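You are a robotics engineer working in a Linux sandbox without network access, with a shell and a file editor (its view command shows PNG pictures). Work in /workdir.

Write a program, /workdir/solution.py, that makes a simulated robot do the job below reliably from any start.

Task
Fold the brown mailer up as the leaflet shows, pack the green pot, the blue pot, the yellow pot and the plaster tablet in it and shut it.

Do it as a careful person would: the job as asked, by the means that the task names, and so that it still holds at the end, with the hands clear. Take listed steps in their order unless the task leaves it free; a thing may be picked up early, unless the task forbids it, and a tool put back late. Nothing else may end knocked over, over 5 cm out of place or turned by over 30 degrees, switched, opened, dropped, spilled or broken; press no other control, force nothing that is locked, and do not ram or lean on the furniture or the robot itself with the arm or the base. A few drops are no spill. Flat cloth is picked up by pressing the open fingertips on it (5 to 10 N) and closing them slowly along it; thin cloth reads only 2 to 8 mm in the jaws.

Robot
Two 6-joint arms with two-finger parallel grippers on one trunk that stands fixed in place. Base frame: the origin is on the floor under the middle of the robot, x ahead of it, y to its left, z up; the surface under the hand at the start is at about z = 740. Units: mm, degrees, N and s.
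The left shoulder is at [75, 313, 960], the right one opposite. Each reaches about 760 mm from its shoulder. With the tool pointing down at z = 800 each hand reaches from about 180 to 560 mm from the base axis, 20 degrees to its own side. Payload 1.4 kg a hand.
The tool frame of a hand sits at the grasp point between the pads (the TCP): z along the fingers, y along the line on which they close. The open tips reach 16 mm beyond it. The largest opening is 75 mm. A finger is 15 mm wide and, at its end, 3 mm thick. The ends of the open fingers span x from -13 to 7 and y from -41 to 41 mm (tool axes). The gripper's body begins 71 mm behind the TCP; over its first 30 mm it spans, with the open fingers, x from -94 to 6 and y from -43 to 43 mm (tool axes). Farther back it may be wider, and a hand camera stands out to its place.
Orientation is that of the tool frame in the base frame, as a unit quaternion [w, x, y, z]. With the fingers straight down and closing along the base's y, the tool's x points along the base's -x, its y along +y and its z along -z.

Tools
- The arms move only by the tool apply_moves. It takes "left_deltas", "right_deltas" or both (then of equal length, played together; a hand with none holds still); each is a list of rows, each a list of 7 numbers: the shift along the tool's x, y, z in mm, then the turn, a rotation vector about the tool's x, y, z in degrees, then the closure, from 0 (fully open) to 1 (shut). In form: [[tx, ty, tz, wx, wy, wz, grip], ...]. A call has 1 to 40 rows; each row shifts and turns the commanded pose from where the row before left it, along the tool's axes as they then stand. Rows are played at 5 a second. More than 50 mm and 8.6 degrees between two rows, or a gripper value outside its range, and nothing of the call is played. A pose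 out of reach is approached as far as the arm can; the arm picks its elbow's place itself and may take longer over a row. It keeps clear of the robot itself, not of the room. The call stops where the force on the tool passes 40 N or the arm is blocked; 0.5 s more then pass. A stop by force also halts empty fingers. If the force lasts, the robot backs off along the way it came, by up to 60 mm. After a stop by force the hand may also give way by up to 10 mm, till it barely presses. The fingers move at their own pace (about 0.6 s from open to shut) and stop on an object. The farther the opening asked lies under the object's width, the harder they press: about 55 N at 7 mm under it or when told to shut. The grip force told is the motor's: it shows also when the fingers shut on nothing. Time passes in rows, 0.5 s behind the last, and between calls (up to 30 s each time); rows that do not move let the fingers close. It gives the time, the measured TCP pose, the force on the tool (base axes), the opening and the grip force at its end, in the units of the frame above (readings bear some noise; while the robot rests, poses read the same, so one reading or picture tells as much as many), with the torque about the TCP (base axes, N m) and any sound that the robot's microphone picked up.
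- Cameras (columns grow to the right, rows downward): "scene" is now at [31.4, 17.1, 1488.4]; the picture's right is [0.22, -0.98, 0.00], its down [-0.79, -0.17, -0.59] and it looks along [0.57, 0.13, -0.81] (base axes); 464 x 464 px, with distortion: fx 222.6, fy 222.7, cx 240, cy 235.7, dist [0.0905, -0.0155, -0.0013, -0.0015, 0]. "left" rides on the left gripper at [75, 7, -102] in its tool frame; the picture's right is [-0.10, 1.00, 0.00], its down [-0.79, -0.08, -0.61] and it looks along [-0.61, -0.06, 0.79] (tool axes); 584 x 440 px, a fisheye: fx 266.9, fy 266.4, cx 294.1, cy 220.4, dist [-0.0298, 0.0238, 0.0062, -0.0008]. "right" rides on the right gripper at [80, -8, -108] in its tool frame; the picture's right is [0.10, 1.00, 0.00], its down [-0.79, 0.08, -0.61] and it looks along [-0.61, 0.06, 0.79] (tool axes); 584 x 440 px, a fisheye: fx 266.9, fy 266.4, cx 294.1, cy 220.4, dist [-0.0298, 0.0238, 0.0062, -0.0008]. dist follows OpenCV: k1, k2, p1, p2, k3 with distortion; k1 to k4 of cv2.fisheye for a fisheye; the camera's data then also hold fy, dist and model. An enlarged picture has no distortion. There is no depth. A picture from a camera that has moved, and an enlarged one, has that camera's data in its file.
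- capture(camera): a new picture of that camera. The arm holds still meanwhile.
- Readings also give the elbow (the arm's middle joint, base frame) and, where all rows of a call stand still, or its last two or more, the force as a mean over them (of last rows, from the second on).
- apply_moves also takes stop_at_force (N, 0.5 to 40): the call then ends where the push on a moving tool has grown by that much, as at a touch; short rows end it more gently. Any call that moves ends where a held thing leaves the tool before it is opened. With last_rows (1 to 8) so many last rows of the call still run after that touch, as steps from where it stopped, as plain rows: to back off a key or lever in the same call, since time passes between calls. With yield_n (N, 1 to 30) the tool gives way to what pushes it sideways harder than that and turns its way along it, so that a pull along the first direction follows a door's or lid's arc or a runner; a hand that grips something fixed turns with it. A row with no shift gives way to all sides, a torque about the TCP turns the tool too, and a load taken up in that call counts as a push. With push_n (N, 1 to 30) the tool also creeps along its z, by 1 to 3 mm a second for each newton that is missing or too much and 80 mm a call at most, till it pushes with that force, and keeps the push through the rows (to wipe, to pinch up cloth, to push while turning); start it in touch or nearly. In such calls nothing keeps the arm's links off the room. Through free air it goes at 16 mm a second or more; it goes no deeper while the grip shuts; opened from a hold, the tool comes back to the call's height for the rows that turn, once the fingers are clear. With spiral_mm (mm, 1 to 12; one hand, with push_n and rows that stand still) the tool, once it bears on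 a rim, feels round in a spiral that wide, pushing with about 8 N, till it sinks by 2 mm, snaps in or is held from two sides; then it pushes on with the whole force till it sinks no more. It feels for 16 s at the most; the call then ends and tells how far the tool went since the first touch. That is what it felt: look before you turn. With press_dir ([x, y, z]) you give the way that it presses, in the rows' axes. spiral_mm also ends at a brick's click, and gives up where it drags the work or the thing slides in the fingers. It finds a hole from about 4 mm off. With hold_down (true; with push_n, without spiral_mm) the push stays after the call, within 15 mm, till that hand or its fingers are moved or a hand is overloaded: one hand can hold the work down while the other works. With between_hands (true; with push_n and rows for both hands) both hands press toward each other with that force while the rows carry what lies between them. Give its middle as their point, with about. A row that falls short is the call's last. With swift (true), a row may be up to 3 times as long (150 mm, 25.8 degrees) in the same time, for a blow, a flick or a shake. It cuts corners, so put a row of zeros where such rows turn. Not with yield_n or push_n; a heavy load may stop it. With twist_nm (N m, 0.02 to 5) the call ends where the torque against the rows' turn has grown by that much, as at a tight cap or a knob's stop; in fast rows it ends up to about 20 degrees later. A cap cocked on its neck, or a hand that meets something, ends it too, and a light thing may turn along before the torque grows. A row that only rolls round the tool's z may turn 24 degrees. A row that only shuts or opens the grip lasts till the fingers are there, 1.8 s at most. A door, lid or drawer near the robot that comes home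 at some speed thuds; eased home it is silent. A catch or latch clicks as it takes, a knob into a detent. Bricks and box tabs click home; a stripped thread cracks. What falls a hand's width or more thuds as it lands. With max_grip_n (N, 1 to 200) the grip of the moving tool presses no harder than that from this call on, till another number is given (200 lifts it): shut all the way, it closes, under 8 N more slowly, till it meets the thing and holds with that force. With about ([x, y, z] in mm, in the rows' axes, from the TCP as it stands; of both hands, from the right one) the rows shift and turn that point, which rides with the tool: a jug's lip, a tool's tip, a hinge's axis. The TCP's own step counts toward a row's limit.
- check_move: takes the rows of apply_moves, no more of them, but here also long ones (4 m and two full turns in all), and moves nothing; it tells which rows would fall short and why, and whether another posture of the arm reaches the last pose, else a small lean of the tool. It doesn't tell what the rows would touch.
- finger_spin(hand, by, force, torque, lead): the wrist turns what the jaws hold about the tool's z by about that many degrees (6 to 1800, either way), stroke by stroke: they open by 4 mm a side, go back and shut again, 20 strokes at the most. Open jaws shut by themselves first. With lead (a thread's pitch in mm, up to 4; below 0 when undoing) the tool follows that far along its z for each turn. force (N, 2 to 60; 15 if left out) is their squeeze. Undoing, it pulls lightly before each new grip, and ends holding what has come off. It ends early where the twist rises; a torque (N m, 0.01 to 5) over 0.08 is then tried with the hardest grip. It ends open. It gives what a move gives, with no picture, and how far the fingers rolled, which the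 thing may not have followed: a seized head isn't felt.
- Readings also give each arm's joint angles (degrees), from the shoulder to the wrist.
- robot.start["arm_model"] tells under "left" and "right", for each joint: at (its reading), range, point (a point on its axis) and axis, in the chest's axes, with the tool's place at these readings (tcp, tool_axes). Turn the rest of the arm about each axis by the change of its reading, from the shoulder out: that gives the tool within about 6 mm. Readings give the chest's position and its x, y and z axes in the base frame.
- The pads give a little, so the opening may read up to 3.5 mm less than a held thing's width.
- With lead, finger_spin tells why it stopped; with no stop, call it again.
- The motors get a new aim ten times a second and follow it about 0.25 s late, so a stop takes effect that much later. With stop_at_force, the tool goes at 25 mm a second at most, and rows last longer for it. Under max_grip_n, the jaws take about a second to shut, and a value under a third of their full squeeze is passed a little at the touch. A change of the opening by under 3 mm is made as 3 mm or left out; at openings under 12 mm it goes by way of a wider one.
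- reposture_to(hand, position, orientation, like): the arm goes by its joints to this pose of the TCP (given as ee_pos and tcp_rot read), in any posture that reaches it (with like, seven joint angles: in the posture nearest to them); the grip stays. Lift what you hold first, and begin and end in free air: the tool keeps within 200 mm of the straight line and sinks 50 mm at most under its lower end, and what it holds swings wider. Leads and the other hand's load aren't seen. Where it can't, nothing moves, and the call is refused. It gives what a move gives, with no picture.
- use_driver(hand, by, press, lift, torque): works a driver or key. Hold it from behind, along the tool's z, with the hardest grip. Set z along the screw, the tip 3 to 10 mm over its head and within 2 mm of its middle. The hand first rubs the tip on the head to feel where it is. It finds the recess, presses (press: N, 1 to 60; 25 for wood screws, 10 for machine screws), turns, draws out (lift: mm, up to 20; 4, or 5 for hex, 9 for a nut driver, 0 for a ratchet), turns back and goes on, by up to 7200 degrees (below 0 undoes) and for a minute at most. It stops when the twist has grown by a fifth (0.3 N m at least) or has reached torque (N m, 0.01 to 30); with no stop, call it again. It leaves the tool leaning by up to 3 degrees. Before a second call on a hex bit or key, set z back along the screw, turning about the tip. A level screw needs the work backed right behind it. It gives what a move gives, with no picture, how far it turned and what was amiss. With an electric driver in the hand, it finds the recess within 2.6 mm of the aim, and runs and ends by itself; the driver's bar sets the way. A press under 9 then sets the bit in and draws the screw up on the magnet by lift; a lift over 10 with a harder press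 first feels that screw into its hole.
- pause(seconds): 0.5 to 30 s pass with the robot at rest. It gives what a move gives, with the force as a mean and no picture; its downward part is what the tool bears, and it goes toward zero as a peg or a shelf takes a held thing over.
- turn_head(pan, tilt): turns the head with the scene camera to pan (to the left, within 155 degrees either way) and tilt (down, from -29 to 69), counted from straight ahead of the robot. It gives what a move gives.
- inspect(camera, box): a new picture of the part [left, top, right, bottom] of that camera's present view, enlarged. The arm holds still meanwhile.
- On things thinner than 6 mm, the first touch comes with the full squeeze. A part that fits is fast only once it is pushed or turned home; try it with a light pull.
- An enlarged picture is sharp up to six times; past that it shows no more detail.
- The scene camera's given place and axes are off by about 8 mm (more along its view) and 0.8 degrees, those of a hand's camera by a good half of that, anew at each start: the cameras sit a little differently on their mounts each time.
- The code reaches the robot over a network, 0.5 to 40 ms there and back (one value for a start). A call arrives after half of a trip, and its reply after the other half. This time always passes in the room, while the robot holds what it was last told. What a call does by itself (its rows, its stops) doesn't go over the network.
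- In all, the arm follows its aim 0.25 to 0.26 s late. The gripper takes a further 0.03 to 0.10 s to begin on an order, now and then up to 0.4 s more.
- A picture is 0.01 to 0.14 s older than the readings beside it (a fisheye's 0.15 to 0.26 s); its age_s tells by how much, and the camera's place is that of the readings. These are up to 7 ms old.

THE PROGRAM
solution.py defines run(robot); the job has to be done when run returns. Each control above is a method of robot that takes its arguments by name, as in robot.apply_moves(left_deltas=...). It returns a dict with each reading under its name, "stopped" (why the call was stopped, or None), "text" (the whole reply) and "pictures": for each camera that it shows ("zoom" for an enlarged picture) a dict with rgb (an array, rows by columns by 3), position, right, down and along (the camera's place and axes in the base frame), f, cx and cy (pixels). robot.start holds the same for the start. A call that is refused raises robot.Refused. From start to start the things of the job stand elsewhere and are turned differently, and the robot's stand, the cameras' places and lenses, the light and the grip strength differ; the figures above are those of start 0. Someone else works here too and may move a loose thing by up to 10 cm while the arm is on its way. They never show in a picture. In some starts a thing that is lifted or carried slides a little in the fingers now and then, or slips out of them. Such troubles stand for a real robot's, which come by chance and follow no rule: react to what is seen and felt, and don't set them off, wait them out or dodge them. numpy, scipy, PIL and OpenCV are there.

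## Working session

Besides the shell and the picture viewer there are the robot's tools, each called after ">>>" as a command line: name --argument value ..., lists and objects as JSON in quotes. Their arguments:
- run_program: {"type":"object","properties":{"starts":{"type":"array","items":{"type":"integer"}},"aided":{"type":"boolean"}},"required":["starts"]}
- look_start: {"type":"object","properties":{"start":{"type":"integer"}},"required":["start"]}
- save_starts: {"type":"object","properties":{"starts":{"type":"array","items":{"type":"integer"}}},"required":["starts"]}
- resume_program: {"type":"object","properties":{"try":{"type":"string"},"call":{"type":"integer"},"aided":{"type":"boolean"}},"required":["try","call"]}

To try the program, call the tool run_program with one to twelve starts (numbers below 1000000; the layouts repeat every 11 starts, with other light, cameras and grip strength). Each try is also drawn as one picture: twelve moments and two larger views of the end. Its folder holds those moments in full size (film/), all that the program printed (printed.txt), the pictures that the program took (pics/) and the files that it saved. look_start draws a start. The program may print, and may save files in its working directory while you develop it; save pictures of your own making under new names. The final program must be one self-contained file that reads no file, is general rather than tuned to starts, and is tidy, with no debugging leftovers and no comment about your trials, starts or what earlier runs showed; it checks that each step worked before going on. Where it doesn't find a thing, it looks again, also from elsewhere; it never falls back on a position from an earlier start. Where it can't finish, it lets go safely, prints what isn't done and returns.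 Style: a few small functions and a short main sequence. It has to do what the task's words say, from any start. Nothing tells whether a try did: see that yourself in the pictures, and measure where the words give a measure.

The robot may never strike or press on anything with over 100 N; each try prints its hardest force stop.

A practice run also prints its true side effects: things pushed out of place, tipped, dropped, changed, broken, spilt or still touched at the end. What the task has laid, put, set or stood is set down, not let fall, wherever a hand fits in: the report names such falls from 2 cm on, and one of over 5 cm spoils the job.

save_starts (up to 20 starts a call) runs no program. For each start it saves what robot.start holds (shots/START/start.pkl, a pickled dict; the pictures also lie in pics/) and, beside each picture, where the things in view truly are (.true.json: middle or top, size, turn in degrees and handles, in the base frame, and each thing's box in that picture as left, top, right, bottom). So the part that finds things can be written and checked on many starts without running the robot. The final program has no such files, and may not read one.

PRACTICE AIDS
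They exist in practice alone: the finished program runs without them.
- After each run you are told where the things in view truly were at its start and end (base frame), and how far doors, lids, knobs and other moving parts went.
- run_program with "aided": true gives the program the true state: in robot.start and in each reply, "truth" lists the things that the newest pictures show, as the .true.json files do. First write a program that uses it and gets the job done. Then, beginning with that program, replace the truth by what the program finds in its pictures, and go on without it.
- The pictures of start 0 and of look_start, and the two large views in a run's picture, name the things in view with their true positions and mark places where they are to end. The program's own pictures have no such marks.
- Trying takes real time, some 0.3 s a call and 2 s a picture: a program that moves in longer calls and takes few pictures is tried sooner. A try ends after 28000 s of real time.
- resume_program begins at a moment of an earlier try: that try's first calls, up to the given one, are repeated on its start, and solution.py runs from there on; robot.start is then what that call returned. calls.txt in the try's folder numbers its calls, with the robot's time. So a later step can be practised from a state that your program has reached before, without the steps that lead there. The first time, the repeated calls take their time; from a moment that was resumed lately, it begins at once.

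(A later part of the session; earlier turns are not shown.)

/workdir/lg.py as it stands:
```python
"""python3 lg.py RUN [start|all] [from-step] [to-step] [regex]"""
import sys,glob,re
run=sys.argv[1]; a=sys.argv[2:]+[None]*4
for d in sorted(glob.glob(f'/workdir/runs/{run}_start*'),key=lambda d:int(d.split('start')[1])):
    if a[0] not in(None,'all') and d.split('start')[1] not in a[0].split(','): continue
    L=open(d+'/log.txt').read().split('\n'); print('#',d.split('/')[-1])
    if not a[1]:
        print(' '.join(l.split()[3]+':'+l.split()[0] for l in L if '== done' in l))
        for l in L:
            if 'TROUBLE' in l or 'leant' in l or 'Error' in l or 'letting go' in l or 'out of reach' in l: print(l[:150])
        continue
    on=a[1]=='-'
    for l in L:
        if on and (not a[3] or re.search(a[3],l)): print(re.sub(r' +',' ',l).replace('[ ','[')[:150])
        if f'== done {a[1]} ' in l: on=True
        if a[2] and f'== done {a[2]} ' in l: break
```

```bash
cd /workdir && cat src/f_move.py
```

```text
from e_find import *

# ---------------------------------------------------------------- moving

class Trouble(Exception):
    """A step did not go as it should."""


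def require(good, complaint):
    if not good:
        raise Trouble(complaint)


Aim = namedtuple('Aim', 'pose width tip force')
NONE = np.zeros(3)
OPEN = 75
SHOULDERS = 150, 880              # x and z of the front lower edge of the plate that bears the arms


def tool(z, x):
    """The tool's axes from the way the fingers point and the side that the camera is on."""
    x = unit(x - z * (x @ z))
    return np.array([x, np.cross(z, x), z]).T


def shifted(aim, shift):
    return aim._replace(pose=Pose(shift) @ aim.pose)


def fingertip(pose, width, finger):
    """The tip of the finger on a given side, or the middle between the two, in the tool's frame."""
    return vec(1, np.sign(pose[:, 1] @ finger) * width / 2, 16)


class Hand(Arm):
    """An arm in motion. Places on the mailer are written for the right hand; the left one mirrors them."""

    def __init__(self, rig, h):
        super().__init__(rig.reply, h)
        self.rig, self.h, self.mirror = rig, h, vec(SIGN[h], 1, 1)
        self.aim, self.sense = None, np.zeros(6)
        self.restart()

    def restart(self):
        self.command, self.goal = reading_pose(self.rig.reply, self.h), self.joints()

    def slacken(self):
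        """Makes the measured pose the commanded one."""
        self.restart()
        x, y, z, w = map(float, Rotation.from_matrix(self.command.Q).as_quat())
        with suppress(self.rig.robot.Refused):
            self.rig.note(self.rig.robot.reposture_to(hand=self.h, position=self.command.p.tolist(), orientation=[w, x, y, z],
                                                      like=self.rig.reply[self.h + '_joint angles']))

    def joints(self):
        return vec(self.rig.reply[self.h + '_joint angles'])[JOINTS] + self.error

    def pose(self):
        return self.forward(self.joints())[0]

    def width(self):
        return self.rig.reply[self.h + '_grip_width']

    def at(self, p, Q, width, force=NONE, finger=NONE, frame=None):
        """The aim that puts the fingertips at a place of the mailer's frame and pushes there with a force."""
        frame = frame or self.rig.mailer.pose
        Q = frame.Q @ (self.mirror[:, None] * Q * (1, SIGN[self.h], 1))
        tip = fingertip(Q, width, frame.Q @ (self.mirror * finger))
        return Aim(Pose(frame(self.mirror * p) - Q @ tip, Q), width, tip, frame.Q @ (self.mirror * force))

    def tip(self, frame=None):
        """Where the fingertip of the last aim is, in the mailer's frame."""
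        return self.mirror * (frame or self.rig.mailer.pose).inv()(self.pose()(self.aim.tip))

    def upright(self, p, lean, width):
        """The aim over a place in the room, leaning away from the shoulder."""
        away = heading(bearing(p - self.points[0]))
        Q = tool(turn(np.cross(away, Z) * lean) @ -Z, -away)
        return Aim(Pose(p - Q @ (1, 0, 16), Q), width, vec(1, 0, 16), NONE)

    def lean_to_reach(self, p):
        return max(0, (np.linalg.norm((p - self.points[0])[:2]) - 455) / 4.4)

    def facing(self, aim):
        return vec(bearing(aim.pose.p - self.points[0]), 30, 90, 45, 90, 0)

    def reaches(self, aim, elbow=15):
        """Whether the aim is in reach, with some room to spare, the elbow bent and the hand clear of the shoulders."""
        q, miss = self.inverse(aim.pose, self.facing(aim))
        hand = hand_spheres(aim.pose, aim.width)
        gap = np.hypot(np.maximum(0, hand[:, 0] - SHOULDERS[0]), np.maximum(0, SHOULDERS[1] - hand[:, 2])) - hand[:, 3]
        return miss < 1 and q[2] > elbow and (np.abs(q[:, None] - self.limits) > 7).all() and gap.min() > 28

    def solve(self, near, aim, leeway=10):
        q, miss = self.inverse(aim.pose, near)
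        require(miss < leeway, 'a place is out of reach')
        return q

    def target(self, aim, q):
        """The pose to command so that the soft joints come to rest at q, pushing as aimed."""
        _, points, axes = self.forward(q)
        self.sense = np.where(np.abs(q - self.goal) > .15, np.sign(q - self.goal), self.sense)
        torque = np.cross(axes, aim.pose(aim.tip) - points) @ aim.force / 1000
        self.aim, self.goal = aim, q
        q = q - self.error + np.degrees(torque / SPRING) + FRICTION * self.sense
        return self.forward(np.clip(q, *(self.limits + (.7, -.7)).T))[0]

    def rows_to(self, pose, step):
        return int(max(np.linalg.norm(pose.p - self.command.p) / step, np.linalg.norm(pose.minus(self.command)[3:]) / 8)) + 1

    def rows(self, pose, width, n):
        Q, shift = self.command.Q, (pose.p - self.command.p) / n
        spin = rotvec(Q.T @ pose.Q) / n
        self.command = pose
        return [[*map(float, np.r_[shift @ Q @ turn(spin * i), spin, np.clip(1 - width / OPEN, 0, 1)])] for i in range(n)]

    def go(self, *aims, step=15, **options):
        """Through the aims, in straight lines."""
        self.rig.move({self: aims}, step, **options)

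    def lag(self):
        """How far the fingertip is short of its aim."""
        return self.aim.pose(self.aim.tip) - self.pose()(self.aim.tip)

    def insist(self, *aims, beyond=NONE, step=12):
        """Through the aims one by one, aiming as far beyond each as the soft arm was short of the last. Gives that shift."""
        for aim in aims:
            self.go(shifted(aim, beyond), step=step)
            beyond = .2 * beyond + .8 * self.lag()
            beyond *= min(1, 30 / np.linalg.norm(beyond))
        return beyond

    def swing(self, q, width):
        """Aims that lead to a posture with all joints turning evenly, but high enough to clear the mailer and the things."""
        postures, card, floor = np.linspace(self.goal, q, int(np.abs(q - self.goal).max() / 5.5) + 2), self.rig.mailer.points(), TABLE + 110
        poses = [self.forward(a)[0] for a in postures]
        for a, pose in zip(postures, poses):
            spheres = self.spheres(a, max(width, self.width()))
            for rise in range(0, 160, 20):
                if (cdist(spheres[:, :3] + rise * Z, card).min(1) > spheres[:, 3] + 18).all():
                    break
                floor = max(floor, pose.p[2] + rise + 20)
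        return [Aim(Pose(max(0, floor - pose.p[2]) * Z) @ pose, width, vec(1, 0, 16), NONE) for pose in poses]

    def within_reach(self, aim):
        """The aim, with the wrist leaning towards the shoulder as far as it takes to reach it."""
        tip = aim.pose(aim.tip)
        axis = np.cross(heading(bearing(tip - self.points[0])), Z)
        leaning = (aim._replace(pose=aim.pose.moved(np.r_[NONE, lean * axis], tip)) for lean in range(0, 31, 5))
        return next(filter(self.reaches, leaning), aim)

    def travel(self, aim):
        aim = self.within_reach(aim)
        self.go(*self.swing(self.solve(self.facing(aim), aim), aim.width), aim, step=48, leeway=150)

    def let_go(self, width, back=60, then=NONE):
        """Opens where it is, draws back along the fingers, and goes on by a shift in the mailer's frame."""
        pose, tip = Pose(self.pose().p, self.aim.pose.Q), self.aim.tip
        drawn = pose @ Pose((0, 0, -back))
        aims = [Aim(pose, self.aim.width, tip, NONE), *(Aim(p, width, tip, NONE) for p in (pose, pose, drawn))]
        away = self.within_reach(shifted(aims[-1], self.rig.mailer.pose.Q @ (self.mirror * then)))
        self.go(*aims, away, step=22, leeway=150, max_grip_n=200)

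    def home(self):
        aim = self.upright(vec(290, -400 * SIGN[self.h], TABLE + 200), 0, OPEN)
        if np.abs(self.command.minus(aim.pose)).max() > 20:
            self.travel(aim)

    def withdraw(self):
        """Leaves whatever it touches and goes home."""
        self.slacken()
        if self.aim and self.pose().p[2] < TABLE + 205:
            self.let_go(min(OPEN, self.width() + 24), 80, 40 * Z)
        self.home()


class Rig:
    """The robot, and what it knows of the mailer."""

    def __init__(self, robot):
        self.robot, self.reply, self.clicks, self.tries = robot, robot.start, 0, 0
        self.hands = {h: Hand(self, h) for h in (L, R)}
        self.head, self.lens = Pose(), robot.start['pictures']['scene']
        self.mailer, self.holder, self.load, self.table = Mailer(Pose()), None, None, None

    def note(self, reply):
        self.reply = reply
        self.clicks += 'click' in str(reply.get('heard'))

    def move(self, ways, step=15, slow=1, leeway=10, again=3, **options):
        """Takes one hand or both through their aims, by so many mm a row at most and so many rows an aim at least."""
        rows, ends = {hand.h + '_deltas': [] for hand in ways}, [0]
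        postures = [list(accumulate(aims, partial(hand.solve, leeway=leeway), initial=hand.goal))[1:] for hand, aims in ways.items()]
        for aims, qs in zip(zip(*ways.values()), zip(*postures)):
            poses = [hand.target(aim, q) for hand, aim, q in zip(ways, aims, qs)]
            n = max(slow, *(hand.rows_to(pose, step) for hand, pose in zip(ways, poses)))
            ends.append(ends[-1] + n)
            for hand, aim, pose in zip(ways, aims, poses):
                rows[hand.h + '_deltas'] += hand.rows(pose, aim.width, n)
        for i in range(0, ends[-1], 40):
            self.note(self.robot.apply_moves(**{k: r[i:i + 40] for k, r in rows.items()}, **options))
            stop = self.reply['stopped'] or any('out of reach' in k for k in self.reply) and 'the arms were in each other\'s way'
            if stop:
                for hand in ways:
                    hand.restart() if self.reply['stopped'] else hand.slacken()
                # Springy card that gives way between wide jaws is taken for a thing that was lost.
                row = re.search(r'row (\d+).*left the tool', stop)
                require(row and again and not self.load and all(hand.aim.width > 10 or hand.width() > 5 for hand in ways), stop)
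                done = np.searchsorted(ends[1:], i + int(row[1]))
                return self.move({hand: aims[done:] for hand, aims in ways.items()}, step, slow, leeway, again - 1, **options)

    def wait(self, seconds):
        self.note(self.robot.pause(seconds=seconds))

    def view(self, picture, pose):
        spheres = np.vstack([hand.spheres(hand.joints(), hand.width()) for hand in self.hands.values()])
        return View(picture, pose, spheres[np.linalg.norm(spheres[:, :3] - pose.p, axis=1) > spheres[:, 3] + 8])

    def from_hand(self, hand):
        time.sleep(.3)
        picture = self.robot.capture(camera=hand.h)['pictures'][hand.h]
        hand.seen_from = hand.inverse(camera_pose(picture) @ hand.told_mount.inv(), hand.joints() - hand.error)[0]
        return self.view(picture, hand.forward(hand.seen_from + hand.error)[0] @ hand.mount)

    def from_head(self, points=None):
        """The scene camera's view, or the part of it that holds the points, enlarged."""
        if points is None:
            picture = self.lens = self.robot.capture(camera='scene')['pictures']['scene']
        else:
            size = np.array(self.lens['rgb'].shape[1::-1])
            uv = project(self.lens, camera_pose(self.lens) @ self.head, points)
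            half = np.clip((np.ptp(uv, axis=0) / size).max() / 2, 1 / 12, .5) * size
            middle = np.clip((uv.min(0) + uv.max(0)) / 2, half, size - half)
            picture = self.robot.inspect(camera='scene', box=[*map(float, np.r_[middle - half, middle + half])])['pictures']['zoom']
        return self.view(picture, camera_pose(picture) @ self.head)

    def look(self, hand=None, expect=None, doubt=None):
        """Finds the mailer anew. expect: hinges' likely angles; doubt: hinges' ranges to search."""
        mailer = self.mailer.folded(expect or {})
        corners = mailer.pose(np.vstack(mailer.solids()))
        views = [self.from_hand(hand)] if hand else []
        views.append(self.from_head(corners + 45 * unit(corners - corners.mean(0))))
        mailer, quality = settle(views, mailer, doubt or {})
        if quality < .5:
            yaw = bearing(mailer.pose.Q[:, 0])
            rough = find_mailer(self.from_head(), mailer, self.mailer.pose.p, 150, yaw + np.arange(-50, 51, 5))
            mailer, quality = max((mailer, quality), settle(views, rough, doubt or {}), key=lambda r: r[1])
        require(quality > .3, 'the mailer is not to be made out')
        self.mailer = mailer
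        return mailer.angles
```

```bash
cd /workdir && cat src/h_fold.py
```

```text
from g_lay import *

# ---------------------------------------------------------------- folding the tray

def slope(angle):
    """The way along a panel that rises towards the front at an angle."""
    return turn(-angle, 0, 0) @ -Y


def wall_point(u, pitch, angle, r):
    """A place r up the front wall, which stands at an angle to the table while the base is pitched up about its back edge."""
    return vec(u, 49, 1.5) + 98.2 * slope(pitch) + r * slope(angle)


def wall_tool(angle, lean):
    return turn(90 - angle, 0, 0) @ turn(0, lean, 0) @ tool(-Z, X)


def side_tool(lean, aside):
    return turn(0, lean, 0) @ turn(aside, 0, 0) @ tool(-Z, -Y)


def end_tool(lean, spin):
    return turn(0, 0, spin) @ turn(0, lean, 0) @ tool(-Z, -X)


class Holder:
    """A hand that pinches the front wall."""

    def __init__(self, hand, lean, angle=85):
        self.hand, self.lean, self.frame = hand, lean, hand.rig.mailer.pose
        self.u, v, z = hand.tip()
        self.r = z - 1.5
        self.shift = (v - wall_point(0, 0, angle, self.r)[1]) * Y

    def at(self, pitch, angle, press=10, frame=None):
        p = wall_point(self.u, pitch, angle, self.r) + self.shift
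        return self.hand.at(p, wall_tool(angle, self.lean), 0, -press * Z, frame=frame or self.frame)

    def go(self, *stops, step=15):
        self.hand.go(*(self.at(*stop) for stop in stops), step=step)
        require(self.hand.width() > 1, 'the front wall slipped out')


def release(rig, angle=65):
    """The holder lets the front wall down to an angle and leaves it."""
    holder, rig.holder = rig.holder, None
    if holder:
        holder.hand.go(holder.at(0, angle, 0))
        holder.hand.let_go(30, 75, vec(90, 0, 40))
        rig.mailer.angles['front'] = min(rig.mailer.angles['front'], angle)
        holder.hand.home()


def hold_front(rig, hand, lean, u=55):
    """Has the hand hold the creased front wall upright."""
    def at(angle, r, width, press=0, shift=NONE):
        return hand.at(wall_point(u, 0, angle, r) + shift, wall_tool(max(angle, 62), lean), width, -press * Z)

    if rig.holder and rig.holder.hand is hand:
        return
    release(rig)
    angle = np.clip(rig.look(doubt={'front': (10, 90)})['front'], 30, 88)
    hand.travel(at(angle, 70, 36, shift=vec(20, 0, 55)))
    angle = np.clip(rig.look(hand)['front'], 30, 88)
    steep = max(angle, 68)
    hand.go(at(angle, 62, 36, shift=vec(8, 0, 25)), at(angle, 52, 36, shift=8 * Z), at(angle, 36, 36), *(at(steep, 22, w) for w in (26, 15, 7, 0, 0)), step=13)
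    require(1 < hand.width() < 5, 'the front wall is not in the hand')
    hand.go(*(at(a, 22, 0, 8) for a in np.linspace(steep, 85, 4)), step=10)
    rig.look(expect={'front': 85})
    rig.holder = Holder(hand, lean)


def get_under(rig, u, push):
    """A fingertip of the left hand pushes on the front edge, lifts it by friction and rolls under it. Tells whether it did."""
    hand = rig.hands[L]

    def finger(p, angle=76, lean=-8, spin=15, force=NONE):
        return hand.at(p, turn(0, 0, -spin) @ wall_tool(angle, lean), 64, force, finger=-Y - Z)

    hand.travel(finger((u, -116, 45)))
    rig.look(hand)
    hand.go(*(finger((u, -111, z), force=f * -Z) for z, f in ((10, 0), (6, 0), (2, 0), (-1, 3))))
    z = hand.tip()[2]
    hand.go(finger((u, -100, z), force=(0, 0, -3)), finger((u, -100, z), force=(0, push, -3)), step=8)
    touch = vec(0, hand.tip()[1] + 100, z)
    stops = (0,), (1,), (2,), (3,), (4, 76, 0), (5, 76, 15), (5, 76, 30), (6, 66, 30, 5), (8, 56, 30, 0), (11, 52, 30, 0)
    if touch[1] < 14:
        hand.go(*(finger(wall_point(u, a, a, 51) - 1.5 * slope(a + 90) + touch, *how, force=(.5 + a / 60) * slope(a + 90) - push * slope(a))
                  for a, *how in stops), step=4, slow=2)
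    if hand.tip()[1] < -78:
        return True
    hand.go(shifted(hand.aim, 25 * Z)._replace(force=NONE))
    return False


def lift_front(rig):
    """The right hand holds the back wall down while the left one gets under the front edge and pinches it."""
    left, right, u = rig.hands[L], rig.hands[R], 42

    def press(z, force=0, spin=-55, u=42):
        return right.at((u, 88, z), turn(tilt, 0, 0) @ turn(0, 0, 10) @ turn(0, 25 + tilt * .7, 0) @ tool(-Z, heading(spin)), 0, (0, 0, -force))

    for tilt in range(0, 41, 4):
        if right.reaches(press(3), 50):
            break
    right.travel(press(70))
    right.go(press(12), press(7), press(3), press(3, 22), step=25)
    pinched = any(get_under(rig, u, push) for push in vec(7, 7, 6.3, 6.6) - rig.tries * .5)
    if pinched:
        right.go(press(3, 16, -25), step=25)
        left.go(*(left.at(wall_point(u, a, a, r) - 1.5 * slope(a + 90), wall_tool(50, 30), w, (.5 + a / 60) * slope(a + 90) - push * slope(a), -Y - Z)
                  for a, r, w, push in ((15, 51, 64, 6), (20, 50, 58, 6), (28, 46, 50, 5), (36, 36, 42, 3), (44, 26, 34, 1), (50, 20, 30, 0))), step=8)
        left.go(*(left.at(wall_point(u, 50, 50, 20), wall_tool(50, 30), w, 1.5 * slope(140)) for w in (19, 7, 0, 0)))
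        pinched = 1 < left.width() < 5
    right.go(press(5, 0, -25), press(60, 0, -25, 60), press(120, 0, -25, 220), step=30)
    right.home()
    require(pinched, 'the front edge did not come up')
    rig.holder = Holder(left, 30)
    rig.holder.u, rig.holder.r, rig.holder.shift = u, 20, NONE


def crease_back(rig, pitch):
    """The holder lifts the blank, lowers it on to its far end and turns the base over on to the back wall; then sets it down."""
    holder, work = rig.holder, work_places(rig)[1]
    start, bent = holder.frame, rig.mailer.angles['front'] * .5

    def at(frame, pitch, angle, rise=0, press=0, back=0):
        return holder.at(pitch, angle, press, frame @ Pose((0, -back, rise)))

    def turned(t):
        return on_table(*work.p[:2], SQUARE + (ASKEW - SQUARE) * t)

    askew = turned(1)
    way = [at(between(start, askew @ Pose((0, -25, 0)), t), pitch + (85 - pitch) * t, 55 + (30 + bent) * t, 8 + 120 * t) for t in np.linspace(0, 1, 8)]
    way += [at(askew, 85 + 15 * t, 85 + 15 * t + bent, 128 * (1 - t), 0, 25 * (1 - t)) for t in np.linspace(.2, 1, 5)]
    holder.hand.go(*way, step=20)
    holder.hand.go(*(at(askew, a, min(a + bent, 156), 0, 6) for a in range(100, 141, 10)), at(askew, 147, 156, press=7))
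    rig.wait(5)
    way = [at(askew, a, a, rise) for a, rise in ((135, 5), (120, 15), (105, 20), (90, 20), (75, 20))]
    way += [at(turned(1 - t), 70 - 50 * t, 75 + 15 * t, 12) for t in np.linspace(0, 1, 8)]
    holder.hand.go(*way, at(work, 8, 90, 5), step=20)
    holder.frame = work
    holder.go((0, 85, 8), step=8)
    rig.mailer = Mailer(work, rig.mailer.angles)
    rig.look(expect={'front': 85, 'back': 75}, doubt={'back': (0, 100)})
    rig.holder = Holder(holder.hand, holder.lean)


def raise_walls(rig):
    """Leaflet 2: the front and back walls."""
    angles = rig.look()
    if angles['front'] < 20:
        rig.holder = None
        lay_square(rig)
        lift_front(rig)
        crease_back(rig, 50)
    if rig.mailer.angles['back'] < 66:
        hold_front(rig, rig.hands[L], 30, 40)
        crease_back(rig, 0)
    require(rig.mailer.angles['back'] > 62, 'the back wall does not stay up')


def fold_ear(rig, hand, wall):
    name, side = f'{hand.h} {wall} ear', -1 if wall == 'front' else 1
    flip, Q = vec(1, -side, 1), end_tool(33, 10 * (side < 0))

    def at(angle, r=32, gap=3, push=0, shift=NONE):
        hinge = vec(99.7, side * (49 + 18.5 / np.tan(np.radians(rig.mailer.angles[wall]))), 20)
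        return hand.at(hinge + flip * (r * heading(angle) - gap * heading(angle + 90)) + shift, Q, 0, flip * push * heading(angle + 90))

    hand.travel(at(-45, 40, shift=vec(45, 0, 60)))
    rig.look(hand)
    hand.go(at(-45, 40, shift=vec(45, 0, 35)), at(-45, 40, shift=vec(45, 0, 10)), at(-45, 40), step=20)
    hand.go(at(-20, 36), *(at(a, min(32, 38 - a / 14), push=1.5) for a in (0, 15, 30, 45, 60, 75, 90, 110, 130, 150)), at(165, 26, 0, 2), step=10)
    rig.wait(3)
    hand.go(*(at(a, 30, 8) for a in (115, 90, 60)), at(50, 30, 10, shift=vec(35, 0, 25)), at(50, 30, 10, shift=vec(70, 0, 50)), step=20)
    require(rig.look(hand, {name: 95}, {name: (0, 130)})[name] > 75, f'the {name} does not stay in')


def fold_ears(rig, h):
    """Leaflet 3, on one side."""
    for wall in ('front', 'back'):
        if rig.mailer.angles[f'{h} {wall} ear'] < 75:
            hold_front(rig, rig.hands[OTHER[h]], 30 if h == R else 15, 40 if h == R else 55)
            fold_ear(rig, rig.hands[h], wall)


def side_aim(hand, u, z, lean, width, press=0, v=-12, aside=25):
    """Jaws across the side wall; the place is that of the upper, inner finger."""
    return hand.at((u, v, z), side_tool(lean, aside), width, -press * Z, finger=Z - X)


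def crease_side(rig):
    """The holder pitches the base so that the right hand gets under the side flap and can crease it."""
    hand, name = rig.hands[R], 'right outer'
    if rig.mailer.angles[name] > 25:
        return

    def way(*stops):
        return [side_aim(hand, u, z, 45, 0, v=-20, aside=15) for u, z in stops]

    hold_front(rig, rig.hands[L], 30, 40)
    hand.travel(*way((265, 60)))
    rig.look(hand)
    rig.holder.go((10, 88, 0), (20, 88, 0), (30, 88, 0))
    hand.go(*way((228, 12), (196, 10), (190, 28)), step=10)
    rig.holder.go((15, 82, 0), (5, 75, 0), (0, 75, 10))
    hand.go(*way((178, 48), (160, 68), (135, 82), (110, 86), (95, 84)), step=10)
    rig.wait(2)
    hand.go(*way((125, 82), (160, 66), (195, 45), (245, 55)))
    require(rig.look(hand, {name: 42, 'front': 75}, {name: (0, 70)})[name] > 25, 'the right side wall does not stay up')


def bear_on_ears(rig):
    """The left hand's fingers press on the left ears, which stands the front and back walls up; the holder leaves."""
    hand = rig.hands[L]

    def at(z, width, press=0, aside=.3):
        return hand.at((76, 2, z), end_tool(40, 4), width, (0, aside * press, -press))

    hold_front(rig, rig.hands[R], 15)
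    rig.holder.go((0, 80))
    hand.travel(at(100, 44))
    rig.look(hand, {'front': 80})
    hand.go(at(85, 44), at(70, 44), at(58, 44), at(54, 44), at(50, 44), at(46, 44, 4))
    rig.move({hand: [at(43, 36, 6), at(40, 28, 8), at(37, 20, 12), at(36, 14, 12)],
              rig.holder.hand: [rig.holder.at(0, a, 5) for a in (85, 90, 94, 94)]}, 6)
    hand.go(at(36, 14, 12, 0))
    release(rig, 92)
    hand.go(at(36, 14, 6, 0), at(36, 19, 6, 0), at(36, 19, 6, 0))


def roll_side(rig, hand):
    """Leaflet 4 and 5 on one side: up with the wall, over the ears and down. A wall that is curled already is stood up from outside."""
    if rig.mailer.angles[hand.h + ' top'] < 30:
        over = (185, 42, 45, 0), (172, 57, 45, 15), (163, 66, 45, 35), (154, 72, 45, 58), (134, 80, 45, 58), (114, 82, 45, 58), (96, 78, 45, 62)
        down = (82, 73, 45, 66), (70, 66, 45, 66), (66, 50, 32, 62), (69, 36, 20, 54), (75, 23, 10, 44)
    else:
        over = (190, 65, 45, 30), (150, 75, 45, 62), (100, 74, 45, 62), (62, 76, 45, 62)
        down = (50, 62, 30, 66), (49, 40, 12, 60), (62, 24, 5, 47)
    hand.go(*(side_aim(hand, *stop) for stop in over), step=10)
    hand.go(*(side_aim(hand, *stop) for stop in (*down, (81, 14, 5, 34, 2), (86, 13, 5, 24, 2))), step=8)
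    hand.go(*[side_aim(hand, 98, 13, 3, 0)] * 8, step=8, max_grip_n=25)


def pinch_wall(rig, hand):
    """Takes a rolled side wall from above."""
    hand.travel(side_aim(hand, 81, 100, 5, 36))
    rig.look(hand)
    hand.go(*(side_aim(hand, u, z, 5, w) for u, z, w in ((81, 70, 36), (81, 16, 36), (86, 14, 24), (93, 13, 12), *[(99, 13, 0)] * 4)), step=10, max_grip_n=25)
    require(5 < hand.width() < 12, f'the {hand.h} wall is not in the hand')


def seat_tab(rig, hand, clicks):
    """Rocks the pinched wall, which draws the inner wall down till its tab clicks. The hand keeps its pinch."""
    h = hand.h
    for lean, press in ((-6, 10), (-15, 10), (3, 0), (-6, 10), (-15, 10), (-20, 10), (3, 0), (-10, 14), (-20, 14)):
        if rig.clicks == clicks:
            hand.go(*[side_aim(hand, 99, 13, lean, 0, press)] * 2, step=8)
    hand.go(*[side_aim(hand, 99, 13, 0, 0)] * 2)
    require(rig.clicks > clicks or stands(rig, h), f'the {h} tab did not click')
    rig.mailer.angles.update({f'{h} outer': 90, f'{h} top': 82, f'{h} inner': 98, f'{h} front ear': 90, f'{h} back ear': 90, 'front': 88, 'back': 87})


def stands(rig, h):
    """Whether the side wall was seen to stay upright by itself, which it does only with its tab in the slot."""
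    return rig.mailer.angles[h + ' outer'] > 82


def roll_right(rig):
    hand, clicks = rig.hands[R], rig.clicks
    if stands(rig, R):
        pinch_wall(rig, hand)
        return seat_tab(rig, hand, clicks)
    bear_on_ears(rig)
    hand.travel(side_aim(hand, 235, 55, 45, 0))
    rig.look(hand, {'front': 88, 'back': 87})
    roll_side(rig, hand)
    seat_tab(rig, hand, clicks)
    rig.hands[L].let_go(35, 0, 80 * Z)


def get_under_left(rig):
    """The right hand tips the tray by its finished wall so that the left one gets under the other flap."""
    left, right = rig.hands[L], rig.hands[R]
    if right.width() > 15:
        pinch_wall(rig, right)
    left.travel(side_aim(left, 260, 60, 45, 0))
    rig.look(left)
    grip, foot = shifted(right.aim, -right.lag() * (1, 1, 0)), rig.mailer.pose((104, 0, 0))

    def tipped(angle, press=0):
        return grip._replace(pose=grip.pose.moved(np.r_[NONE, angle * rig.mailer.pose.Q[:, 1]], foot), force=-press * Z)

    right.go(tipped(5), tipped(11))
    left.go(*(side_aim(left, u, z, 45, 0) for u, z in ((228, 14), (194, 12), (190, 30))), step=10)
    right.go(tipped(4), tipped(0, 10))
    rig.look()


def roll_left(rig):
    left, right, clicks = rig.hands[L], rig.hands[R], rig.clicks
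    if stands(rig, L):
        pinch_wall(rig, left)
    else:
        get_under_left(rig)
        roll_side(rig, left)
        right.let_go(26, 0, 85 * Z)
        right.home()
    seat_tab(rig, left, clicks)
    left.let_go(26, 0, 85 * Z)
```

```bash
cd /workdir && cat src/i_shut.py; python3 lg.py 079
```

```text
from h_fold import *

# ---------------------------------------------------------------- packing and shutting

BERTHS = dict(zip(THINGS, ((54, 60), (10, 22), (-28, -16), (-64, -56))))      # where along the tray each is lowered, and slid to


def straighten(rig):
    """Slides the tray back to its place."""
    rig.look()
    work, hand = work_places(rig)[2], rig.hands[L]
    off = rig.mailer.pose.minus(work)
    if np.abs(off[:2]).max() > 15 or abs(off[5]) > 4:
        hold_front(rig, hand, 30, 55)
        hand.insist(*(rig.holder.at(0, 87, 2, between(rig.mailer.pose, work, t)) for t in (.3, .6, .85, 1, 1)))
        rig.mailer, rig.holder.frame = Mailer(work, rig.mailer.angles), work
        release(rig, 87)
        rig.look()


def in_tray(rig, name):
    middle = rig.mailer.pose.p
    score, thing = find_thing(rig.from_head(grid(middle, 130, 130).reshape(-1, 3)), name, middle, 110, shade=1)
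    return score > .4 and (np.abs(rig.mailer.pose.inv()(thing.p)[:2]) < (90, 45)).all()


def put_in(rig, name):
    """Brings a thing round the lid's wing and lowers it into the tray, with the wrist leaning away from the lid."""
    hand, held = pick(rig, name, search(rig, [name])[name])
    side, (above, berth), start = SIGN[hand.h], BERTHS[name], rig.mailer.pose.inv()(rig.load.place)
    yaw = yaw_of(rig.mailer.pose) - side * 92

    def at(u, v, z):
        foot = rig.mailer.pose((u, v, z))
        aim = carrying(hand, held, foot, yaw)
        return aim._replace(pose=aim.pose.moved(np.r_[NONE, 8 * rig.mailer.pose.Q[:, 0]], foot))

    if abs(start[0]) < 235 and start[1] > -10:
        carry(hand, held, rig.mailer.pose((side * 240, start[1], 0)), rig.load.yaw)
    carry(hand, held, rig.mailer.pose((side * 235, -35, 0)), yaw)
    hand.go(at(side * 190, -25, 68), at(above, -6, 68), step=25)
    rig.look(hand)
    require(hand.width() > 20, f'the {name} slipped out')
    beyond = hand.insist(at(above, 3, 64)) * (1, 1, 0)
    hand.go(*(shifted(at(u, 3, z), beyond) for u, z in ((above, 40), (above, 20), (above, 11), (berth, 9), (berth, 2))), step=9)
    rig.load = None
    hand.let_go(hand.width() + 9, 0, vec(0, -6, 75))
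    hand.go(shifted(hand.aim, rig.mailer.pose.Q @ (side * 200 - berth, -40, 20)), step=30, leeway=50)


def pack(rig, name):
    rig.look()
    if not in_tray(rig, name):
        put_in(rig, name)
        require(in_tray(rig, name), f'the {name} is not in the tray')


def flap_aim(hand, u, angle, width, back=0, press=0, hinge=(50, 147)):
    """Jaws on the tuck flap, which leans forward by an angle."""
    Q = wall_tool(90 - angle, 30)
    return hand.at(vec(u, *hinge) + 17 * slope(90 - angle) - back * Q[:, 2], Q, width, -press * Z)


def hold_lid(rig, hand, u):
    """Pinches the flap and stands the lid upright."""
    def at(width, back):
        angles = rig.mailer.angles
        angle = angles['back'] + angles['lid'] + angles['flap'] - 90
        Q = wall_tool(90 - max(angle, back / 4), 30)
        return hand.at(rig.mailer.place('lid', u, 194.4) + 17 * slope(90 - angle) - back * wall_tool(90 - angle, 30)[:, 2], Q, width)

    rig.look()
    hand.travel(at(42, 70))
    rig.look(hand)
    hand.go(at(42, 65), at(42, 40), *(at(w, 0) for w in (42, 26, 15, 7, 0, 0)), step=20)
    require(1 < hand.width() < 5, 'the lid is not in the hand')
    hand.go(flap_aim(hand, u, 0, 0), flap_aim(hand, u, 0, 0, press=6), step=8)
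    rig.look(expect={'lid': 90 - rig.mailer.angles['back'], 'flap': 0})


def wing_aim(hand, u, v, width=45, force=NONE, z=98):
    """The place is that of the front finger."""
    return hand.at((u, v, z), end_tool(33, 8), width, vec(*force, 0)[:3], finger=-Y)


def pinch_wing(rig, hand):
    """A finger sweeps the wing round from behind, and the jaws press it flat against the lid."""
    hand.travel(wing_aim(hand, 195, 72, z=140))
    rig.look(hand)
    hand.go(wing_aim(hand, 155, 70, z=110), wing_aim(hand, 121, 67), step=20)
    hand.go(*(wing_aim(hand, u, v, 45, force) for u, v, *force in
              ((121, 40, 0, -2.5), (119, 27, -1, -2.5), (111, 19, -2.5, -1.5), (99, 17, -3, 0), (85, 20, -3, 1), (76, 26, -2, 2))), step=10)
    beyond = hand.insist(wing_aim(hand, 74, 27, 36, (-2, 2))) @ rig.mailer.pose.Q[:, 0] * rig.mailer.pose.Q[:, 0]
    hand.go(*(shifted(wing_aim(hand, 74, v, w, (0, 0, -press)), beyond) for v, w, press in ((29, 26, 0), (34, 17, 0), (39, 8, 0), (39, 8, 4))), step=10)
    rig.mailer.angles[hand.h + ' wing'] = 165


def leave_wing(rig, hand):
    hand.go(*(wing_aim(hand, *stop) for stop in ((75, 35, 18), (77, 29, 30), (83, 21, 40), (108, 17))),
            wing_aim(hand, 143, 17, z=118), wing_aim(hand, 215, 10, z=150), step=20)
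    rig.mailer.angles[hand.h + ' wing'] = 98


def fold_wing(rig, h):
    """Leaflet 6: one wing."""
    name, holder = h + ' wing', rig.hands[OTHER[h]]
    hold_lid(rig, holder, 35)
    pinch_wing(rig, rig.hands[h])
    rig.wait(3)
    leave_wing(rig, rig.hands[h])
    holder.let_go(30, 60, vec(90, 0, 35))
    require(rig.look(doubt={name: (0, 130)})[name] > 83, f'the {name} does not stay in')


def lid_aim(hand, lid, flap, pitch, spare=2, press=0, r=33):
    """One finger is behind the lid and one on the flap, which they hold folded; pitch is the hand's, forward."""
    edge = vec(35, 48.5, 52.7) + 94 * slope(90 - lid)
    p, behind = edge + r * slope(90 - lid - flap) - 2.5 * slope(-lid - flap), slope(180 - lid)
    width = (edge + 1.5 * behind - p) @ behind / (slope(180 - pitch) @ behind) + spare
    return hand.at(p, wall_tool(90 - pitch, 28), width, press * slope(-min(90, lid + flap)), finger=-Y)


def crease_flap(rig, hand):
    """Leaflet 6: bends the flap forward as far as the wrist goes, and lets go of it."""
    hand.go(*(flap_aim(hand, 45, a, 0, press=5, hinge=(50 + a / 25, 147)) for a in np.linspace(0, 74, 8)))
    rig.wait(3)
    hand.go(*(flap_aim(hand, 45, *stop) for stop in ((63, 0), (52, 0), (42, 0), (42, 22), (42, 22), (42, 22, 50), (42, 22, 80))), step=25)


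def fold_flap(rig, hand):
    """Folds the creased flap down between the fingers. Gives how far beyond its aim the hand has to press."""
    hand.travel(shifted(lid_aim(hand, 0, 10, 0, 36), rig.mailer.pose.Q @ (25, 0, 40)))
    angles = rig.look(hand, {'flap': 43}, {'flap': (0, 70)})
    require(angles['flap'] > 25, 'the flap does not stay bent')
    lid = np.clip(angles['back'] + angles['lid'] - 89, 0, 10)
    hand.go(lid_aim(hand, lid, 10, 0, 36), lid_aim(hand, lid, 30, 0, 24), step=11)
    beyond = hand.insist(*(lid_aim(hand, lid + 1, flap, 0, spare, press, 35) for flap, spare, press in
                           ((50, 16, 1.5), (66, 10, 4), (82, 7, 5), (96, 4, 5), (105, 3, 5), (105, 3, 5))))
    require(rig.look(hand, {'flap': 105}, {'flap': (35, 135)})['flap'] > 90, 'the flap is not between the fingers')
    return beyond


def lower_lid(rig, hand, beyond):
    """Leaflet 7: leads the flap in behind the front wall, then presses the lid home. The box may creep meanwhile."""
    def behind(lid, pitch, width, press, r=68, rise=0):
        p = vec(35, 48.5, 52.7 + rise) + r * slope(90 - lid) - 2 * slope(-lid)
        return hand.at(p, wall_tool(90 - pitch, 28), width, -press * Z, finger=Y)

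    for stops in (((3, 116, 2), (10, 120, 8), (22, 120, 17), (35, 120, 26)), ((48, 120, 35), (56, 120, 41), (63, 120, 45), (69, 120, 47))):
        beyond = hand.insist(*(lid_aim(hand, *stop, press=4) for stop in stops), beyond=beyond)
        rig.look(hand, {'lid': stops[-1][0], 'flap': 115}, {'flap': (70, 135)})
    _, v, z = rig.mailer.pose.inv()(hand.pose()(fingertip(hand.pose().Q, hand.width(), rig.mailer.pose.Q[:, 1]))) - (0, 48.5, 52.7)
    r = np.clip(np.hypot(v, z), 55, 72)
    if np.degrees(np.arctan2(-v, z)) < 64:
        hand.insist(*[behind(69, 47, hand.aim.width, 4, r)] * 3, beyond=beyond)
    hand.go(behind(71, 35, 33, 4, (r + 68) / 2), behind(74, 20, 38, 4), behind(78, 5, 50, 4), step=10)
    hand.go(behind(85, 0, 65, 5), behind(92, 0, 70, 7), behind(93, 0, 70, 10), step=6)
    rig.wait(5)
    hand.go(*(behind(90, 0, 70, 0, rise=rise) for rise in (0, 30, 100)))
    rig.mailer.angles.update({'lid': 91, 'flap': 90, 'left wing': 95, 'right wing': 95})


def lid_is_shut(rig):
    """Measures the lid and its flap from the side, where they stand out best."""
    hand = rig.hands[R]
    hand.travel(hand.at((190, 0, 130), wall_tool(90, 30), OPEN))
    angles = rig.look(hand, doubt={'lid': (0, 90), 'flap': (0, 100)})
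    return angles['back'] + angles['lid'] > 173


def open_lid(rig):
    """A fingertip under the flap's end stands a lid up again that has sunk too far forward to be pinched."""
    hand, angles = rig.hands[R], rig.mailer.angles
    lid, flap = angles['back'] + angles['lid'] - 90, angles['flap']

    def at(u, t, gap):
        way = slope(90 - (lid + flap) * (1 - t) + 25 * t)
        p = vec(u, 48.5, 52.7) + 94 * slope(90 - lid * (1 - t) + 12 * t) + 30 * way + gap * np.cross(X, way)
        return hand.at(p, turn(-25, 0, 0).T @ side_tool(50, 0), 0)

    hand.travel(shifted(at(150, 0, 14), 30 * Z))
    rig.look(hand)
    hand.go(at(130, 0, 14), at(95, 0, 14), *(at(70, t, 0) for t in np.linspace(0, 1, 9)))
    rig.wait(3)
    hand.go(at(70, .8, 15), at(70, .7, 30), at(150, .7, 40))
    rig.look(expect={'lid': 10, 'flap': 25}, doubt={'lid': (-10, 50), 'flap': (0, 80)})


def shut(rig):
    """Leaflet 6 and 7: the left wing, the flap, and the lid."""
    left, right = rig.hands[L], rig.hands[R]
    if not (rig.tries and lid_is_shut(rig)):
        if rig.mailer.angles['lid'] + rig.mailer.angles['flap'] > 65:
            open_lid(rig)
        hold_lid(rig, right, 45)
        pinch_wing(rig, left)
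        crease_flap(rig, right)
        beyond = fold_flap(rig, right)
        leave_wing(rig, left)
        require(rig.look(doubt={'left wing': (40, 130)})['left wing'] > 78, 'the left wing does not stay in')
        lower_lid(rig, right, beyond)
        left.home()
        require(lid_is_shut(rig), 'the lid is not shut')
    right.home()
# 079_start22
survey:31@65 clear:61@106 walls:92@178 earsR:111@214 side:123@238 earsL:152@297 rollR:177@348 rollL:197@388 straight:215@413 green:243@450 blue:263@474 yellow:293@521
234@438 TROUBLE green INJECTED
311@548 TROUBLE tablet INJECTED
# 079_start23
survey:31@65 clear:74@129 walls:112@218 earsR:131@254 side:143@277 earsL:172@336 rollR:220@432 rollL:240@472 straight:258@497 green:278@521 blue:299@553 yellow:320@584 tablet:358@631 straight2:360@632 wing:379@669 shut:469@833
183@356 TROUBLE rollR INJECTED
332@599 TROUBLE tablet INJECTED
405@718 TROUBLE shut INJECTED
# 079_start24
survey:31@67 clear:48@87 walls:79@161 earsR:98@196 side:110@221 earsL:139@280 rollR:183@370 rollL:221@442 straight:239@468 green:275@507 blue:296@540 yellow:317@572 tablet:338@604 straight2:340@605 wing:359@643 shut:434@792
160@323 TROUBLE rollR INJECTED
189@378 TROUBLE rollL INJECTED
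249@475 TROUBLE green INJECTED
400@709 TROUBLE shut INJECTED
423@768 TROUBLE shut the lid is not in the hand
# 079_start25
survey:31@65 clear:101@172 walls:228@374 earsR:247@409 side:266@449 earsL:292@496 rollR:333@577 rollL:350@611 straight:373@638 green:393@664 blue:414@696 yellow:444@743 tablet:466@775 straight2:468@776 wing:488@815 shut:574@975
257@432 TROUBLE side INJECTED
313@538 TROUBLE rollR INJECTED
367@636 TROUBLE straight INJECTED
510@860 TROUBLE shut INJECTED
# 079_start26
survey:31@66 clear:61@109 walls:225@334 earsR:261@410 side:273@433 earsL:319@531 rollR:342@580 rollL:394@685 straight:412@712 green:432@737 blue:453@769 yellow:474@798 tablet:495@831 straight2:497@832 wing:516@870
170@226 TROUBLE walls the mailer does not slide
236@356 TROUBLE earsR INJECTED
294@478 TROUBLE earsL INJECTED
364@622 TROUBLE rollL the left tab did not click
556@934 TROUBLE shut INJECTED
584@998 TROUBLE shut a place is out of reach
585@998 PRINT ('shutting the lid: a place is out of reach',)
615@1068 TROUBLE shut a place is out of reach
616@1068 PRINT ('shutting the lid: a place is out of reach',)
# 079_start27
survey:31@65 clear:61@105 walls:99@192 earsR:118@228 side:130@252 earsL:159@310 rollR:181@356 rollL:197@389 straight:215@416 green:236@443 blue:264@482 yellow:285@509 tablet:308@540 straight2:310@542 wing:343@604 shut:401@701
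255@470 TROUBLE blue INJECTED
316@551 TROUBLE wing INJECTED
388@671 TROUBLE shut INJECTED
# 079_start28
survey:31@66 clear:61@104 walls:121@225 earsR:140@260 side:152@284 earsL:181@342 rollR:206@392
75@123 TROUBLE walls INJECTED
221@424 TROUBLE rollL INJECTED
255@491 TROUBLE rollL the left tab did not click
288@555 TROUBLE rollL the left tab did not click
# 079_start29
survey:31@66 clear:74@124 walls:154@269 earsR:178@318 side:197@354 earsL:233@434
87@140 TROUBLE walls INJECTED
169@297 TROUBLE earsR INJECTED
224@413 TROUBLE earsL INJECTED
257@483 TROUBLE rollR INJECTED
# 079_start30
survey:31@67 clear:61@108 walls:119@233 earsR:138@269 side:150@293 earsL:185@371 rollR:217@438 rollL:234@474 straight:257@502 green:277@532 blue:310@576 yellow:331@610 tablet:368@655 straight2:370@656 wing:412@746
89@150 TROUBLE walls INJECTED
175@346 TROUBLE earsL INJECTED
251@499 TROUBLE straight INJECTED
284@544 TROUBLE blue INJECTED
342@623 TROUBLE tablet INJECTED
385@685 TROUBLE wing INJECTED
448@806 TROUBLE shut INJECTED
496@901 TROUBLE shut a place is out of reach
497@901 PRINT ('shutting the lid: a place is out of reach',)
524@963 TROUBLE shut a place is out of reach
525@963 PRINT ('shutting the lid: a place is out of reach',)
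# 079_start31
survey:31@66 clear:61@108 walls:99@199 earsR:118@234 side:130@258 earsL:159@317 rollR:181@362 rollL:198@398 straight:216@423 green:237@451 blue:281@514 yellow:330@581 tablet:375@634 straight2:377@635 wing:413@707 shut:510@878
250@471 TROUBLE blue INJECTED
298@538 TROUBLE yellow INJECTED
348@600 TROUBLE tablet INJECTED
386@653 TROUBLE wing INJECTED
446@762 TROUBLE shut INJECTED
# 079_start32
survey:31@66 clear:83@137 walls:182@301 earsR:201@335 side:217@367 earsL:243@417
133@204   ! left hand out of reach, approached as far as the arm can row 7 (row 7: the arm would meet the other arm; short by 28.0 mm and 3.0 degrees)
134@204 TROUBLE walls the arms were in each other's way
137@206   ! left hand out of reach, approached as far as the arm can row 1 (row 1: the arm would meet the other arm; short by 2.0 mm and 4.0 degrees)
138@207 PRINT ('while letting go:', Trouble("the arms were in each other's way"))
140@209   ! right hand out of reach, approached as far as the arm can row 5 (row 5: the arm would meet the other arm; short by 17.0 mm and 0.0 degrees
141@210 PRINT ('while letting go:', Trouble("the arms were in each other's way"))
143@211   ! left hand out of reach, approached as far as the arm can row 1 (row 1: the arm would meet the other arm; short by 2.0 mm and 4.0 degrees)
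144@212 PRINT ('while letting go:', Trouble("the arms were in each other's way"))
208@349 TROUBLE side INJECTED
270@469 TROUBLE rollR the right tab did not click
291@512   ! the right forearm leant on something, up to 5 N 
292@513   ! the right forearm leant on something, up to 7 N 
293@514   ! the right forearm leant on something, up to 7 N 
313@557 TROUBLE rollR the right tab did not click
355@644 TROUBLE rollR the right tab did not click
```

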